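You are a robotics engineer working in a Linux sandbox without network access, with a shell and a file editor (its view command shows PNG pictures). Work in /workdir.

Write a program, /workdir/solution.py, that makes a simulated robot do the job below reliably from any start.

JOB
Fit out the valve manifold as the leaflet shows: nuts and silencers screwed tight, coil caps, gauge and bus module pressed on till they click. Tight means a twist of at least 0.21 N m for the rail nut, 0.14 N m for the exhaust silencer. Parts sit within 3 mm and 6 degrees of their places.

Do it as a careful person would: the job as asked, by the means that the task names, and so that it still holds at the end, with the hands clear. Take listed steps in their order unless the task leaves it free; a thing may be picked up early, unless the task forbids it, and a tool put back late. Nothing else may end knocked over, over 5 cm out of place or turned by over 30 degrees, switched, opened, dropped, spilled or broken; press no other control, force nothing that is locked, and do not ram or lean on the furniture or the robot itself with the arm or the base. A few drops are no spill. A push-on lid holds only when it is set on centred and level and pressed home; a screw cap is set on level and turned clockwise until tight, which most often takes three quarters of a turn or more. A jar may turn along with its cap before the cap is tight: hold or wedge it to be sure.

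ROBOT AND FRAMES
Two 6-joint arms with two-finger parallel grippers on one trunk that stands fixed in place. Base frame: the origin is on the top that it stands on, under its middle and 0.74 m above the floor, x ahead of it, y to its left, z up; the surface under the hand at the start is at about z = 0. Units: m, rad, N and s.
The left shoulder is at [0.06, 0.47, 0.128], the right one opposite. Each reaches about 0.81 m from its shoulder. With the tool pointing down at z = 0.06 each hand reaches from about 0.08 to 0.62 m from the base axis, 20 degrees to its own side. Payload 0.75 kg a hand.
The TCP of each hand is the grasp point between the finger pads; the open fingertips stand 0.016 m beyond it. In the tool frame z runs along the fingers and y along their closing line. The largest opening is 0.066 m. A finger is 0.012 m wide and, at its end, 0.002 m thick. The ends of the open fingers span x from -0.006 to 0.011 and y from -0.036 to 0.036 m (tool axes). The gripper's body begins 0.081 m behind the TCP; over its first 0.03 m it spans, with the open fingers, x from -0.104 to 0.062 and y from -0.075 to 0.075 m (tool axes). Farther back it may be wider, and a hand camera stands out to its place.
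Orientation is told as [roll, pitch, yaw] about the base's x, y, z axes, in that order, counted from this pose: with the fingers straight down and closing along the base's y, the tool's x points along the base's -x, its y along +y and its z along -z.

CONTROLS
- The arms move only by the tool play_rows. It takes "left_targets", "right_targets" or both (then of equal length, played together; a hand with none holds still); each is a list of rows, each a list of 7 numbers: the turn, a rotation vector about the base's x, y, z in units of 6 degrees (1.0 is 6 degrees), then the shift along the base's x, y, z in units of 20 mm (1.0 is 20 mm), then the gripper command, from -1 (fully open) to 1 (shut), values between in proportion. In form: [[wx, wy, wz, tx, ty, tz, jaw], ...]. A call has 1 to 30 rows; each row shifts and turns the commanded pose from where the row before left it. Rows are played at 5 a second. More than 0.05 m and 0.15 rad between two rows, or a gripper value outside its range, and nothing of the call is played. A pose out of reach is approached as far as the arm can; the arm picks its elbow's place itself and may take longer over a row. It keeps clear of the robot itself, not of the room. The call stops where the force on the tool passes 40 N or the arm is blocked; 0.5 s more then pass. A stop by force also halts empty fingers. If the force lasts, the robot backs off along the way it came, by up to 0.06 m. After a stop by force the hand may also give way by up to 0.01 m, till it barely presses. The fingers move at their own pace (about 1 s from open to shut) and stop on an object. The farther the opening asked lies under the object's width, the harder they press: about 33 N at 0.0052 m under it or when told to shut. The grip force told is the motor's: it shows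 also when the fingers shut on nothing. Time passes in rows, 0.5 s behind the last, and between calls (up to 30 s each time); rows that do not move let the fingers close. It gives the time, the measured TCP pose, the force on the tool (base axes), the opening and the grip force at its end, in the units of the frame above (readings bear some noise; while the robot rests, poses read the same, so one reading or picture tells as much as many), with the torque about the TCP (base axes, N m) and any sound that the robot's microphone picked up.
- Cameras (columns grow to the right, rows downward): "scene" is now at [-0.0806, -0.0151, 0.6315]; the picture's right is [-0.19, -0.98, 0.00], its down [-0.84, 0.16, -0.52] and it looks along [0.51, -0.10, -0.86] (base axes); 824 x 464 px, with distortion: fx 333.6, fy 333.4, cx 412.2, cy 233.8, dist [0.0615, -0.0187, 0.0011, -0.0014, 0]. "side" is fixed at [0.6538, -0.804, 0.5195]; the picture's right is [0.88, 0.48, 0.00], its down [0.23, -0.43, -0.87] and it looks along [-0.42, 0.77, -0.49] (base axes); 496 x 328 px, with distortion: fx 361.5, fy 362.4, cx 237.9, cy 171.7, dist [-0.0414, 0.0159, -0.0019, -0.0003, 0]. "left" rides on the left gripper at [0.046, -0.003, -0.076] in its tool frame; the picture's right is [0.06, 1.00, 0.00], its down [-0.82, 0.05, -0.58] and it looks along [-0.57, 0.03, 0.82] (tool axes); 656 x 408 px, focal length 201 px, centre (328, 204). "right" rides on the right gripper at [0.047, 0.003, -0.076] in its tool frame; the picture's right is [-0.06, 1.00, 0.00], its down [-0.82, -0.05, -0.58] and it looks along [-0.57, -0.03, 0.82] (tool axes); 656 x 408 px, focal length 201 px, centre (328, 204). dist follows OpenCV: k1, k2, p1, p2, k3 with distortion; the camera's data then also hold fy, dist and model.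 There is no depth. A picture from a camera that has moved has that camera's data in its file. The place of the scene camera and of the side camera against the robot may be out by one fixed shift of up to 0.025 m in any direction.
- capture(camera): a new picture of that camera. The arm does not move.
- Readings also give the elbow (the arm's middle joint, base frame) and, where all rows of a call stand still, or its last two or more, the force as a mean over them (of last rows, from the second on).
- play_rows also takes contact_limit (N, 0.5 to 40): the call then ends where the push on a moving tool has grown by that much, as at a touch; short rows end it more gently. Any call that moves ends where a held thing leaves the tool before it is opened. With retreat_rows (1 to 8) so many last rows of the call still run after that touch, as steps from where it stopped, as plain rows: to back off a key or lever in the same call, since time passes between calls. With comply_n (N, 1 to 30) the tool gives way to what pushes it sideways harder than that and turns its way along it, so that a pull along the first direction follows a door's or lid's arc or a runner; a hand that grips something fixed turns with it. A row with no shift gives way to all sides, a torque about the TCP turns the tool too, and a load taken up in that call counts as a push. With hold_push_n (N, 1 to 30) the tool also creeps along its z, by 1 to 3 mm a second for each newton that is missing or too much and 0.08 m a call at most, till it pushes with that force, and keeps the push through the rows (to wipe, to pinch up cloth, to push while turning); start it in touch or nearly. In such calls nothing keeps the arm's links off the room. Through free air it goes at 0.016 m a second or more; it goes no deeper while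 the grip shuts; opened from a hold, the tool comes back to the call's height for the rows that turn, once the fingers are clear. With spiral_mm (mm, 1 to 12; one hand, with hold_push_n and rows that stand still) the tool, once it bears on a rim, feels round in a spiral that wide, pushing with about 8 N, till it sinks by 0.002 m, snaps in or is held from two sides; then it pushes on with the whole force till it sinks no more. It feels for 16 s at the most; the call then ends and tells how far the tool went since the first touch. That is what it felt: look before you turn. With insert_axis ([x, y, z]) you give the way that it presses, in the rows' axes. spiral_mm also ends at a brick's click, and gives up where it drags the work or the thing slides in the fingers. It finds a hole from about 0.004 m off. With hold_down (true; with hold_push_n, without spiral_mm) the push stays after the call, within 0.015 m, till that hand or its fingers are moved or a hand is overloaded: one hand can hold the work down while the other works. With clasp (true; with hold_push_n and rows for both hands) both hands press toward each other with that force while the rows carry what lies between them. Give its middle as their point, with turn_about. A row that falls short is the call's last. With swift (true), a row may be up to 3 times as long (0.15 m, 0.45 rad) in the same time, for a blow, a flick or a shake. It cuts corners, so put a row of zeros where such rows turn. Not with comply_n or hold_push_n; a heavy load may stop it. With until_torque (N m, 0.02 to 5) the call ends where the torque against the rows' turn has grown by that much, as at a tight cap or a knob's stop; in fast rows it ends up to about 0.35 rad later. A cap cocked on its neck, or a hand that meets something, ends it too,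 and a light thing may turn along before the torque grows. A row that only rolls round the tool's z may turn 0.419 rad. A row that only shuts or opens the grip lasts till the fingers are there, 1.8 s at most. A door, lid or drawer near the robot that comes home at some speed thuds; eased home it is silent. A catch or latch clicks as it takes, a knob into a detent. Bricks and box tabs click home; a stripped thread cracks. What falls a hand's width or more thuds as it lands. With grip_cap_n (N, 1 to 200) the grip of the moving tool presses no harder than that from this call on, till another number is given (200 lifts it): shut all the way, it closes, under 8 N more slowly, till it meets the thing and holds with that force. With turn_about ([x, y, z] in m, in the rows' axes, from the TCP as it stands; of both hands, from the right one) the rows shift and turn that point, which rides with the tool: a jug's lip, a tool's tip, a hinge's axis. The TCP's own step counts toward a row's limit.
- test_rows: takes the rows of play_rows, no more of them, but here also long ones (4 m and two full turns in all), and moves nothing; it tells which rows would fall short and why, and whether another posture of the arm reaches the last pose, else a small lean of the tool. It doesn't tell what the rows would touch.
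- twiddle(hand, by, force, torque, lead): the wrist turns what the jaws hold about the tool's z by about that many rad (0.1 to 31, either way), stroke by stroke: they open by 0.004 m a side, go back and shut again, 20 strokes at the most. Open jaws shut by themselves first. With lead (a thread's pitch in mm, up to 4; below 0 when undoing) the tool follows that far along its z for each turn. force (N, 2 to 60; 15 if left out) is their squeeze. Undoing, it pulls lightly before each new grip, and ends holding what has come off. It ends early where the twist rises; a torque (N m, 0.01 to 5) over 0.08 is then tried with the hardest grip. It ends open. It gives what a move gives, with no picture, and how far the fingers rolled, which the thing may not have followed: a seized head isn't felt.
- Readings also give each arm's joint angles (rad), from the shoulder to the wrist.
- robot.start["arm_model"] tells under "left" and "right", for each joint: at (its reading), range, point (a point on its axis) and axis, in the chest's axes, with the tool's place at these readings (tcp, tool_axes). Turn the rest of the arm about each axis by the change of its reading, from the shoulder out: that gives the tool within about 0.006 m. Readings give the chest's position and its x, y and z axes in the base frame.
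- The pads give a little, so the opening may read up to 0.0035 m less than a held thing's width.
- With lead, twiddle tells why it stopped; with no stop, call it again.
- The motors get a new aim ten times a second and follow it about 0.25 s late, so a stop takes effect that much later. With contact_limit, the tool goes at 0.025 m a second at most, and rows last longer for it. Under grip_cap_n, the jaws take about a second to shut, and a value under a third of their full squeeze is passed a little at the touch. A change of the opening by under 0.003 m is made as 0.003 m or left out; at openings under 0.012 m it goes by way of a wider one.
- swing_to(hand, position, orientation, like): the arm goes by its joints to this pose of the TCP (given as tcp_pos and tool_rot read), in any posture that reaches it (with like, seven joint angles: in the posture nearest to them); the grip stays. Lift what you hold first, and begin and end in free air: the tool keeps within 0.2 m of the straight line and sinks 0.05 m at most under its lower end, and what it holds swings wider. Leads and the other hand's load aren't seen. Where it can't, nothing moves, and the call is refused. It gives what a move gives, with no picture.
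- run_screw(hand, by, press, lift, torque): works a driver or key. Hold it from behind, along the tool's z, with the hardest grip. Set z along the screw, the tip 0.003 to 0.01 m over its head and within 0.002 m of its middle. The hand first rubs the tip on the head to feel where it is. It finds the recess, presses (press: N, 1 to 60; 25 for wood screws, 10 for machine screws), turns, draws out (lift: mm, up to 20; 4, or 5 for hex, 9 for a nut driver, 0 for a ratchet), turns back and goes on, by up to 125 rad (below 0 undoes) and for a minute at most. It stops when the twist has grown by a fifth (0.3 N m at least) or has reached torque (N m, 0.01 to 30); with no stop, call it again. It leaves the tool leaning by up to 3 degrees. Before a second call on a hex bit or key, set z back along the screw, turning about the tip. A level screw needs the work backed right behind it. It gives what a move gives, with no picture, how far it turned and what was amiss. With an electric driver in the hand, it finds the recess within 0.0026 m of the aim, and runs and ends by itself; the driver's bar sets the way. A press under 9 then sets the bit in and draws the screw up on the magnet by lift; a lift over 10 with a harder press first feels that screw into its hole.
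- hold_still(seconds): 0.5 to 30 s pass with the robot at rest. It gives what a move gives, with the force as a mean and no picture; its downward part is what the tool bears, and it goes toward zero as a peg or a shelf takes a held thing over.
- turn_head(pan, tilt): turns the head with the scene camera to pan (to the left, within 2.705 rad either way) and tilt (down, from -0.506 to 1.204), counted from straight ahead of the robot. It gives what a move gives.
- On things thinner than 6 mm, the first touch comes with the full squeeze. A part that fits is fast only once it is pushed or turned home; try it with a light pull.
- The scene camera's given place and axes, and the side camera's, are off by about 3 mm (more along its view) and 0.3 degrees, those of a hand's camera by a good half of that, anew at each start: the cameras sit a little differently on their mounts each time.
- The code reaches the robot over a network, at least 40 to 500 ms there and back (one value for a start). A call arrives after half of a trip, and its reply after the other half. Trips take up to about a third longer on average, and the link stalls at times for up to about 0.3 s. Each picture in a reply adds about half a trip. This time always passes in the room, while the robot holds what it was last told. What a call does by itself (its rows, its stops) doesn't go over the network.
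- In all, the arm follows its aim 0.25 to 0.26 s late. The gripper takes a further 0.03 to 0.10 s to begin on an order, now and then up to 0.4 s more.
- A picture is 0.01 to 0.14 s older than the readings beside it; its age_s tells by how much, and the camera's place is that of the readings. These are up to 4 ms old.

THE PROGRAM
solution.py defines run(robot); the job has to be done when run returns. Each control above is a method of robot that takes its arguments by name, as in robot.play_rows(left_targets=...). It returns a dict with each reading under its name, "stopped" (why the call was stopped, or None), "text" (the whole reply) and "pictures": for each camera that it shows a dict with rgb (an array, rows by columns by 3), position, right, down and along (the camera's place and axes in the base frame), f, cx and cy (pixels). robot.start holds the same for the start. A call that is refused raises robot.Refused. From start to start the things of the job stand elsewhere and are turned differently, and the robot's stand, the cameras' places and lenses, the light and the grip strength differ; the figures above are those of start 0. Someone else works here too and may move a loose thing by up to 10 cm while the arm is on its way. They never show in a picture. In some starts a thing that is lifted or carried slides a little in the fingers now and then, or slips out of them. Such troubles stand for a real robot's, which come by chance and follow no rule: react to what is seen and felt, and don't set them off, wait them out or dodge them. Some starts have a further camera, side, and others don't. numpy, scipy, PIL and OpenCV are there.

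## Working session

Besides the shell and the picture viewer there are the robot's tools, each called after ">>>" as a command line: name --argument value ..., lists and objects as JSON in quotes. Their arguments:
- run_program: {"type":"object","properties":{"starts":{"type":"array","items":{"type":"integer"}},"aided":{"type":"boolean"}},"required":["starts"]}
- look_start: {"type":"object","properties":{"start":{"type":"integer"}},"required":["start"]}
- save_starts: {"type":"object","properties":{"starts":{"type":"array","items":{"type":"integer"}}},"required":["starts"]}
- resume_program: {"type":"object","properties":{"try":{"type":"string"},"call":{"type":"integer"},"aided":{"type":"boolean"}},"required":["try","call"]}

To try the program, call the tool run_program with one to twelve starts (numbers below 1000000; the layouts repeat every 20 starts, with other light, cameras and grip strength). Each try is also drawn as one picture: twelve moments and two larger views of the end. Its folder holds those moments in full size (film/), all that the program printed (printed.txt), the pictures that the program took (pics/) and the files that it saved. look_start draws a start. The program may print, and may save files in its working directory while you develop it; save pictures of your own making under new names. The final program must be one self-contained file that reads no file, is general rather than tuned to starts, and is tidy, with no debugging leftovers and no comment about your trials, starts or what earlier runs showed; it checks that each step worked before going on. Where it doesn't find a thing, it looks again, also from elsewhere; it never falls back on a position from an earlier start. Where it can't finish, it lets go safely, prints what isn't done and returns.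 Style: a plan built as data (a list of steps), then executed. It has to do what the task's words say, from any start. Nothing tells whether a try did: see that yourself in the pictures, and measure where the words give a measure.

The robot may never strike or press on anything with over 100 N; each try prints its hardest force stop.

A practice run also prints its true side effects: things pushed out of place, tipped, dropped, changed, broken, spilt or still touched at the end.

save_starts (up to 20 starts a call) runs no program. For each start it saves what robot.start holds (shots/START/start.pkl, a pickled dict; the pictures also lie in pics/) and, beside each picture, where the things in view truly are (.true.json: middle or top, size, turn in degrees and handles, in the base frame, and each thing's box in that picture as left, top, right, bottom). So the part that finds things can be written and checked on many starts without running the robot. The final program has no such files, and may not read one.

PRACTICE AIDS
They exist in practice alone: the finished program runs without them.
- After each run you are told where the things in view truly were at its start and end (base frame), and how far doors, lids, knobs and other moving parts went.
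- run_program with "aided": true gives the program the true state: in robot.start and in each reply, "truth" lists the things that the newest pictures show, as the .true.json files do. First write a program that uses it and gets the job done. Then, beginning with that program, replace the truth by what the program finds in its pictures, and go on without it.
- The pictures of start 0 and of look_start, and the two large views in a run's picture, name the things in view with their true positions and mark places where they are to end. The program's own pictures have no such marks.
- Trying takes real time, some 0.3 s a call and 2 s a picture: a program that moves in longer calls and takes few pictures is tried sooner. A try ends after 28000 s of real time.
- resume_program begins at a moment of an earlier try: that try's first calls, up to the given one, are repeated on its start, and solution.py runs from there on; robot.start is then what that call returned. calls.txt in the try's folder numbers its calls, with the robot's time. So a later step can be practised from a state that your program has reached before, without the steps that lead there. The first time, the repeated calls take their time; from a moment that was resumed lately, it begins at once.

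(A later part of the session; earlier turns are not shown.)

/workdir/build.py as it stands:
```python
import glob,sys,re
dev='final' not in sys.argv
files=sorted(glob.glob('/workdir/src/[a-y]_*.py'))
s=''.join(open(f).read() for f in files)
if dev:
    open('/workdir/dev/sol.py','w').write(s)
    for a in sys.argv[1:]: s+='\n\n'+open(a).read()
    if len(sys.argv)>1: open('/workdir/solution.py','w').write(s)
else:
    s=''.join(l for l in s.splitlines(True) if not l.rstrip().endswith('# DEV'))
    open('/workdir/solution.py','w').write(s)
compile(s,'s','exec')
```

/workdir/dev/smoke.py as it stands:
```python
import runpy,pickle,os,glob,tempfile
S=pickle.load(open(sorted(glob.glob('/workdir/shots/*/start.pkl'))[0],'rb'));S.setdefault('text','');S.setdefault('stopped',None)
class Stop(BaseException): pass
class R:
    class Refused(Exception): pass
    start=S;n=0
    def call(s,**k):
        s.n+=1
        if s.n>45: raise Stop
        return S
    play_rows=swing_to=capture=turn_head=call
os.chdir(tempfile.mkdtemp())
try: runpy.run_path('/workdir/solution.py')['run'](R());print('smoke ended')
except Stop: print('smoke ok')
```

```bash
cd /workdir && grep -v "# DEV" src/e_arm.py
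```

```text
# ---------------------------------------------------------------------------------------- arms

SHOULDERS = {"left": np.array([0.06, 0.47, 0.128]), "right": np.array([0.06, -0.47, 0.128])}
UPPER_ARM, FOREARM, HAND, BEND = 0.30585, 0.30002, 0.1997, 0.19596
WIDEST, FINGERTIP = 0.066, 0.0165


class Trouble(Exception):
    """Something didn't work out; the text says what."""


def forward(shoulder, q):
    """The tool's pose at the joint angles q."""
    swivel = rot_z(q[0])
    upper, fore = q[1] + BEND, q[1] + q[2]
    wrist = [UPPER_ARM * np.sin(upper) + FOREARM * np.sin(fore), 0,
             UPPER_ARM * np.cos(upper) + FOREARM * np.cos(fore)]
    R = swivel @ rot_y(fore) @ rot_z(q[3]) @ rot_y(q[4]) @ rot_z(q[5])
    return pose(R, shoulder + swivel @ wrist + HAND * R[:, 2])


def backward(shoulder, T):
    """The joint angles for a tool pose or an array of them; too far a pose gets a straight arm."""
    wrist = T[..., :3, 3] - HAND * T[..., :3, 2] - shoulder
    x, y, z = np.moveaxis(wrist, -1, 0)
    cosine = (x * x + y * y + z * z - UPPER_ARM ** 2 - FOREARM ** 2) / (2 * UPPER_ARM * FOREARM)
    elbow, swivel = np.arccos(np.clip(cosine, -1, 1)), np.arctan2(y, x)
    upper = (np.arctan2(np.hypot(x, y), z)
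             - np.arctan2(FOREARM * np.sin(elbow), UPPER_ARM + FOREARM * np.cos(elbow)))
    c1, s1, c2, s2 = (f(a)[..., None] for a in (swivel, upper + elbow) for f in (np.cos, np.sin))
    out, aside = c1 * T[..., 0, :3] + s1 * T[..., 1, :3], c1 * T[..., 1, :3] - s1 * T[..., 0, :3]
    under, ahead = c2 * out - s2 * T[..., 2, :3], s2 * out + c2 * T[..., 2, :3]
    return np.stack([swivel, upper - BEND, elbow + BEND, np.arctan2(aside[..., 2], under[..., 2]),
                     np.arccos(np.clip(ahead[..., 2], -1, 1)),
                     np.arctan2(ahead[..., 1], -ahead[..., 0])], -1)


def straight(A, B, step=0.03):
    """Poses from A to B in a line, a row apart."""
    twist = twist_between(A, B)
    count = int(max(norm(twist[3:]) / step, norm(twist[:3]) / 0.12)) + 1
    return [blend(A, B, (k + 1) / count) for k in range(count)]


def capture(robot, camera):
    return robot.capture(camera=camera)["pictures"][camera]


def raised(T, height):
    return shift(z=height) @ T


def near_trunk(tool):
    """Whether the gripper comes close to the trunk or to the upright through a shoulder."""
    points = apply(tool, HAND_POINTS)
    return (TRUNK.distance(points).min() < 0.03
            or any(norm((points - at)[:, :2], axis=1).min() < 0.135 for at in SHOULDERS.values()))


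class Arm:
    """One arm. Its methods take and give true tool poses, not those that the motors report.

    errors holds what makes the two differ: the joints' offsets, the tilt and shift of the
    mounting, the links' bending, and the tilt and shift of the hand's camera.
    """

    ERROR_SPREADS = np.repeat([0.02, 0.06, 0.025, 0.04, 0.005, 0.002, 0.008, 0.003, 0.0015],
                              [3, 1, 1, 1, 3, 3, 4, 3, 3])
    STIFFNESS = np.array([43, 265, 227, 10.4, 37, 10.4])
    FRICTION = np.array([2.7, 7.5, 5.1, 3.3, 4.5, 3.8]) * 1e-3

    def __init__(self, robot, name):
        self.robot, self.name, self.shoulder = robot, name, SHOULDERS[name]
        self.key = f"{name}_targets"
        self.errors = np.zeros(len(self.ERROR_SPREADS))
        self.clicks, self.bloom = 0, BLOOM
        self.read(robot.start)
        self.nominal_mount = inverse(self.reading) @ camera_pose(robot.start["pictures"][name])
        self.drag = np.zeros(6)
        self.aim = self.aim_for(self.joints)
        self.jaw = WIDEST
        self.load, self.hold, self.dropped = None, None, None
        self.elbow_room = 0.09

    def read(self, reply):
        roll, pitch, yaw = reply[f"{self.name}_tool_rot"]
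        self.reading = pose(rot_z(yaw) @ rot_y(pitch) @ rot_x(roll) @ DOWNWARD,
                            reply[f"{self.name}_tcp_pos"])
        self.joints = backward(self.shoulder, self.reading)
        self.opening = reply[f"{self.name}_opening"]
        self.twist = reply[f"{self.name}_ft_torque"][2]
        heard = str(reply.get("heard"))
        self.clicks += heard.count("snap") + heard.count("click") - heard.count("pop")
        self.reply = reply

    @staticmethod
    def offsets(q, errors):
        upper, fore, hand = np.sin([q[1] + BEND, q[1] + q[2], q[1] + q[2] + q[4]])
        return errors[:6] + [0, errors[12] * upper + errors[13] * fore, errors[14] * fore,
                             0, errors[15] * hand, 0]

    def tool_at(self, q, errors):
        return (nudge(errors[6:12], self.shoulder)
                @ forward(self.shoulder, q + self.offsets(q, errors)))

    def mount_at(self, errors):
        return self.nominal_mount @ nudge(errors[16:], np.zeros(3))

    @property
    def tool(self):
        return self.tool_at(self.joints, self.errors)

    @property
    def mount(self):
        return self.mount_at(self.errors)

    def body(self):
        """The arm's shapes with their poses."""
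        q = self.joints + self.errors[:6]
        upper = pose(rot_z(q[0]) @ rot_y(q[1]), self.shoulder)
        fore = upper @ pose(rot_y(q[2]), UPPER_ARM * rot_y(BEND)[:, 2])
        return list(zip(LINKS, (upper, fore, self.tool))) + fingers(self.tool, self.opening)

    def joints_for(self, T):
        q = backward(self.shoulder, inverse(nudge(self.errors[6:12], self.shoulder)) @ T)
        return q - self.offsets(q - self.errors[:6], self.errors)

    def aim_for(self, q, push=0.0):
        """Where to aim so that the joints get to q against weight and friction, and push down.

        drag tells for each joint which way it is turning; push is in newtons.
        """
        upper, fore, hand = np.sin([q[1] + BEND, q[1] + q[2], q[1] + q[2] + q[4]])
        weight = 1e-3 * np.array([0, 27.7 * upper + 28.2 * fore + 4.7 * hand - 7,
                                  26.5 * fore + 3 * hand - 15.7,
                                  -12 * np.sin(q[3]) * np.sin(q[4]), 5.3 * hand, 0])
        lead = self.drag * (self.FRICTION + 0.36 * np.abs(weight)) - 0.64 * weight
        if push:
            steps = 1e-4 * np.eye(7, 6)
            *heights, here = (forward(self.shoulder, q + step)[2, 3] for step in steps)
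            lead += push * (here - np.array(heights)) / 1e-4 / self.STIFFNESS
        return forward(self.shoulder, q + lead)

    def row(self, twist=np.zeros(6)):
        return [*(twist / np.repeat([6 * DEG, 0.02], 3)).tolist(), float(1 - 2 * self.jaw / WIDEST)]

    def rows_to(self, aim):
        twist, self.aim = twist_between(self.aim, aim), aim
        count = int(max(norm(twist[:3]) / 0.148, norm(twist[3:]) / 0.049)) + 1
        return [self.row(twist / count)] * count

    def outcome(self, reply):
        """Takes in the reply to a move; tells whether the move ran to its end."""
        self.read(reply)
        short = "out of reach" in reply["text"]
        if short or "is now the measured one" in reply["text"]:
            self.aim = self.reading
        if self.load and ("left the tool" in reply["text"] or self.opening < 6 * MM):
            self.load, self.dropped = None, self.load
            raise Trouble(f"the {self.dropped.kind.name} slipped out of the fingers")
        return not (short or reply["stopped"])

    def play(self, rows, **options):
        batches = [rows[k:k + 30] for k in range(0, len(rows), 30)]
        try:
            return all(self.outcome(self.robot.play_rows(**{self.key: batch}, **options))
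                       for batch in batches)
        except self.robot.Refused as refusal:
            self.aim = self.aim_for(self.joints)
            raise Trouble(f"a move was refused: {refusal}") from refusal

    def swing(self, aim):
        """Sets the aim outright, which also rids it of any drift; it has to be close by."""
        R = aim[:3, :3] @ DOWNWARD
        angles = np.arctan2([R[2, 1], -R[2, 0], R[1, 0]], [R[2, 2], norm(R[:2, 0]), R[0, 0]])
        try:
            reply = self.robot.swing_to(hand=self.name, position=aim[:3, 3].tolist(),
                                        orientation=angles.tolist(),
                                        like=list(self.reply[f"{self.name}_joint angles"]))
        except self.robot.Refused:
            return self.play(self.rows_to(aim) + [self.row()] * 3)
        self.aim = aim
        return self.outcome(reply)

    def follow(self, path, free=True, push=0.0):
        """Moves along a path of poses, which ends either in free air or against something."""
        aims, course = [], self.joints
        for q in map(self.joints_for, path):
            self.drag, course = np.clip(0.3 * self.drag + (q - course) / 2e-3, -1, 1), q
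            aims.append(self.aim_for(q, push))
        rows = [row for aim in aims[:len(aims) - free] for row in self.rows_to(aim)]
        return self.play(rows) and self.swing(aims[-1]) if free else self.play(rows + [self.row()])

    def move(self, T, step=0.03, **options):
        return self.follow(straight(self.tool, T, step), **options)

    def settle(self, T, within, tries=3):
        """Moves to a pose till the tool is that near to it; tells whether it got there."""
        for left in range(tries, -1, -1):
            miss = twist_between(self.tool, T)
            if max(norm(miss[3:5]), abs(miss[5]) / 2, norm(miss[:3]) * 0.04) < within:
                return True
            if not left or not self.move(T, 0.01):
                return False

    def strain(self, T):
        """How awkward a tool pose, or each of an array, is for the arm; over 1 is out of bounds."""
        swivel, shoulder, elbow, fore, wrist, roll = np.moveaxis(backward(self.shoulder, T), -1, 0)
        outward = -np.sin(swivel) * np.sign(self.shoulder[1])
        radius = norm(T[..., :2, 3] - HAND * T[..., :2, 2] - self.shoulder[:2], axis=-1)
        nearness = [(1.15 - elbow) / 0.3, (0.25 - radius) / 0.06, (wrist - 1.95) / 0.17,
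                    (0.6 - wrist) / 0.3, (np.abs(roll) - 2.6) / 0.22,
                    1 + (-0.3 * np.sin(shoulder) * outward - self.elbow_room) / 0.04,
                    (np.abs(swivel) - 1.9) / 0.4, (np.abs(fore) - 1.5) / 0.4]
        return np.maximum(np.max(nearness, axis=0), 0)

    def eased(self, T, pivot=0.0):
        """The pose, leant about a point on its axis as far as it takes to reach it well."""
        axis, centre = unit(np.cross(UP, T[:3, 3] - self.shoulder)), apply(T, UP * pivot)
        angles = np.arange(-50, 51, 2) * DEG
        poses = np.array([nudge(np.r_[axis * a, 0, 0, 0], centre) @ T for a in angles])
        return poses[np.argmin(np.maximum(self.strain(poses), 0.9) + 0.3 * np.abs(angles))]

    def viewpoint(self, target, distance, roll, tilt=(0, 0)):
        """A tool pose from which the camera sees a target clear of the fingers."""
        swivel = np.arctan2(*(target - self.shoulder)[1::-1])
        R = rot_z(swivel) @ rot([tilt[1], -tilt[0], 0]) @ DOWNWARD @ rot_z(roll)
        return pose(R, target - R @ (distance * rot_y(-14 * DEG)[:, 2] + self.mount[:3, 3]))

    def sweep(self, A, B, inset=0.0):
        """Poses from A to B with every joint turning evenly, drawn in by inset, and not dipping."""
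        a, b = backward(self.shoulder, A), backward(self.shoulder, B)
        path = [A]
        for share in np.linspace(0, 1, 161):
            T = forward(self.shoulder, a + share * (b - a))
            T[:2, 3] -= inset * np.sin(np.pi * share) * unit(T[:2, 3] - self.shoulder[:2])
            T[2, 3] = max(T[2, 3], min(A[2, 3], B[2, 3]))
            twist = twist_between(path[-1], T)
            if norm(twist[:3]) > 0.115 or norm(twist[3:]) > 0.036:
                path.append(T)
        return path[1:] + [B]

    def route(self, start, goal, height, inset=0.0):
        """A path that rises to a height, crosses over and comes down."""
        over = [T if T[2, 3] >= height else self.eased(shift(z=height - T[2, 3]) @ T)
                for T in (start, goal)]
        return straight(start, over[0]) + self.sweep(*over, inset) + straight(over[1], goal)

    def hover(self, T):
        """The pose from which the tool comes down to T."""
        return self.eased(raised(T, max(0.04, 0.075 - T[2, 3])))

    def passes(self, path):
        """Whether the arm can follow a path without meeting the robot; if in doubt, it asks."""
        path = path[::-(1 + len(path) // 28)][::-1]
        if not any(map(near_trunk, path)):
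            return True
        aims = [self.aim] + [self.aim_for(self.joints_for(T)) for T in path]
        rows = [self.row(twist_between(A, B)) for A, B in zip(aims, aims[1:])]
        try:
            return "would meet" not in self.robot.test_rows(**{self.key: rows})["text"]
        except self.robot.Refused:
            return False

    def can_work_at(self, T):
        """Whether the tool can come down to a pose, with some play, without meeting the robot."""
        if not near_trunk(T):
            return True
        play = [shift(-3 * MM, y * MM, -2 * MM) @ T for y in (-3, 3)]
        return self.passes(self.route(self.tool, self.hover(T), 0.2)[::-6][::-1] + play)

    def roll(self, angle, step=0.4, **options):
        """Rolls the tool about its own axis."""
        count, twist = int(abs(angle) / step) + 1, np.r_[self.aim[:3, 2] * angle, 0, 0, 0]
        self.aim = nudge(twist, self.aim[:3, 3]) @ self.aim
        self.drag[5] = np.sign(angle)
        return self.play([self.row(twist / count)] * count, **options)

    def relax(self):
        """Takes all push off the tool where it is."""
        self.drag[:] = 0
        self.swing(self.aim_for(self.joints))

    def set_jaw(self, opening):
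        if abs(min(opening, WIDEST) - self.jaw) > MM:
            self.jaw = min(opening, WIDEST)
            self.play([self.row()])

    def picture(self, placed):
        data, own = capture(self.robot, self.name), fingers(inverse(self.mount), self.opening)
        return Picture(data, self.tool @ self.mount, own, placed, self.bloom)


class Calibration:
    """Fits the arms' errors and the manifold's place to the views that the hands had of it."""

    PLACE_FREEDOM = np.diag([0, 0, 0.3 * DEG, 0.012, 0.012, 0.002])[:, 2:]
    SCATTER = np.diag([0.05 * DEG] * 3 + [0.2 * MM] * 3) ** 2

    def __init__(self, arms, rough):
        self.arms, self.rough, self.manifold = arms, rough, rough
        self.size = len(Arm.ERROR_SPREADS)
        self.state = np.zeros(2 * self.size + self.PLACE_FREEDOM.shape[1])
        self.covariance = np.eye(len(self.state))
        self.views = []

    def slots(self, arm):
        first = self.arms.index(arm) * self.size
        return np.r_[first:first + self.size, 2 * self.size:len(self.state)]

    def place(self, values):
        return nudge(self.PLACE_FREEDOM @ values, self.rough[:3, 3]) @ self.rough

    def expected(self, arm, q, values):
        """The pose against the manifold of a frame that rides with the camera, near the TCP."""
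        errors = values[:self.size] * Arm.ERROR_SPREADS
        return (inverse(self.place(values[self.size:])) @ arm.tool_at(q, errors)
                @ arm.mount_at(errors) @ inverse(arm.nominal_mount))

    def linearised(self, arm, q):
        values = self.state[self.slots(arm)]
        T = self.expected(arm, q, values)
        slopes = [twist_between(T, self.expected(arm, q, values + step)) / 1e-3
                  for step in np.eye(len(values)) * 1e-3]
        return values, T, np.array(slopes).T

    def freedom(self, arm):
        """The twists about the TCP by which the arm's camera is now in doubt."""
        slopes = np.kron(np.eye(2), self.manifold[:3, :3]) @ self.linearised(arm, arm.joints)[2]
        covariance = self.covariance[np.ix_(self.slots(arm), self.slots(arm))]
        return np.linalg.cholesky(4 * slopes @ covariance @ slopes.T + 12 * self.SCATTER)

    def add(self, arm, camera, doubt):
        """Takes in that the arm's camera was seen to be at a pose, with a covariance."""
        turn = np.kron(np.eye(2), self.manifold[:3, :3])
        seen = inverse(self.manifold) @ camera @ inverse(arm.nominal_mount)
        weight = np.linalg.inv(2 * turn.T @ doubt @ turn + self.SCATTER)
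        self.views.append([arm, arm.joints, seen, weight, self.linearised(arm, arm.joints)])
        for _ in range(3):
            self.refit()
        self.manifold = self.place(self.state[2 * self.size:])
        for each in self.arms:
            each.errors = self.state[self.slots(each)][:self.size] * Arm.ERROR_SPREADS

    def refit(self):
        information, gradient = np.eye(len(self.state)), -self.state
        for view in self.views:
            arm, q, seen, weight, (values, _, _) = view
            slots = self.slots(arm)
            if norm(self.state[slots] - values) > 0.5:
                view[-1] = self.linearised(arm, q)
            values, expected, slopes = view[-1]
            miss = twist_between(expected, seen) - slopes @ (self.state[slots] - values)
            if view is not self.views[-1]:
                weight = weight / (1 + miss @ weight @ miss / 25)
            information[np.ix_(slots, slots)] += slopes.T @ weight @ slopes
            gradient[slots] += slopes.T @ weight @ miss
        self.covariance = np.linalg.inv(information)
        self.state = self.state + self.covariance @ gradient
```

```bash
cd /workdir && python build.py final && python dev/lint.py; OMP_NUM_THREADS=1 timeout 500 python dev/smoke.py | tail -20; cp solution.py bak/final036.py; wc solution.py; diff bak/final034.py solution.py | head -200
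```

```text
unused globals []
unknown attrs ['Refused', 'capture', 'equations', 'neighbors', 'play_rows', 'simplices', 'start', 'swing_to', 'test_rows']
unused attrs []
long lines []
smoke ok
  2502  14602 118904 solution.py
1305a1306,1313
> def lengthwise(picture, T, others, reach):
>     """The best fit of the rail within so many mm along its length, which only its ends tell."""
>     freedom = np.kron(np.eye(2), T[:3, :3]) @ leeway((0.3, 0.3, 0.2), (5, 0.3, 0.7))
>     fits = [refine(picture, RAIL.shape, T @ shift(x * MM), others, freedom)
>             for x in range(-reach, reach + 1, 4)]
>     return max(fits, key=lambda fit: fit[0] - 0.3 * norm((fit[1] - T)[:3, 3]))
> 
> 
1633a1642,1643
>         if part.kind is RAIL and distance < self.CLOSE:
>             score, T = lengthwise(picture, T, others, 100)
1869,1872c1879,1887
<         return (self.by_way_of(self.stands, [seat], limit)
<                 or direct
<                 or self.by_way_of(self.beds, [seat] + self.stands[::2])
<                 or self.by_way_of(self.beds[::3], self.beds[::7]))
---
>         return self.by_way_of(self.stands, [seat], limit) or direct or self.by_way_of_bed(seat)
> 
>     def by_way_of_bed(self, seat):
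>         """A grasp to lay the part down so that it is easier to take to a seat, or None."""
>         beds, start = self.beds, self.part.pose
>         more_upright = [bed for bed in beds if lean(bed.place) < lean(start) - 30 * DEG]
>         return (self.by_way_of(beds, [seat] + self.stands[::2])
>                 or more_upright and self.grasp(start, more_upright)
>                 or self.by_way_of(beds[::3], beds[::7]))
2075c2090
<             part.seen_from = 1.0
---
>             part.seen_from, before = 1.0, part.middle
2080a2096,2097
>             if looks > 1 and norm(part.middle - before) < 0.01:
>                 return replace(grasp, pick=shift(*part.middle - before) @ grasp.pick)
2121,2125c2138
<             freedom = np.kron(np.eye(2), T[:3, :3]) @ leeway((0.3, 0.3, 0.2), (5, 0.3, 0.7))
<             others = self.bench.placed() + arm.body()
<             fits = [refine(picture, RAIL.shape, T @ shift(x * MM), others, freedom)
<                     for x in range(-20, 21, 4)]
<             score, seen = max(fits, key=lambda fit: fit[0])
---
>             score, seen = lengthwise(picture, T, self.bench.placed() + arm.body(), 24)
```

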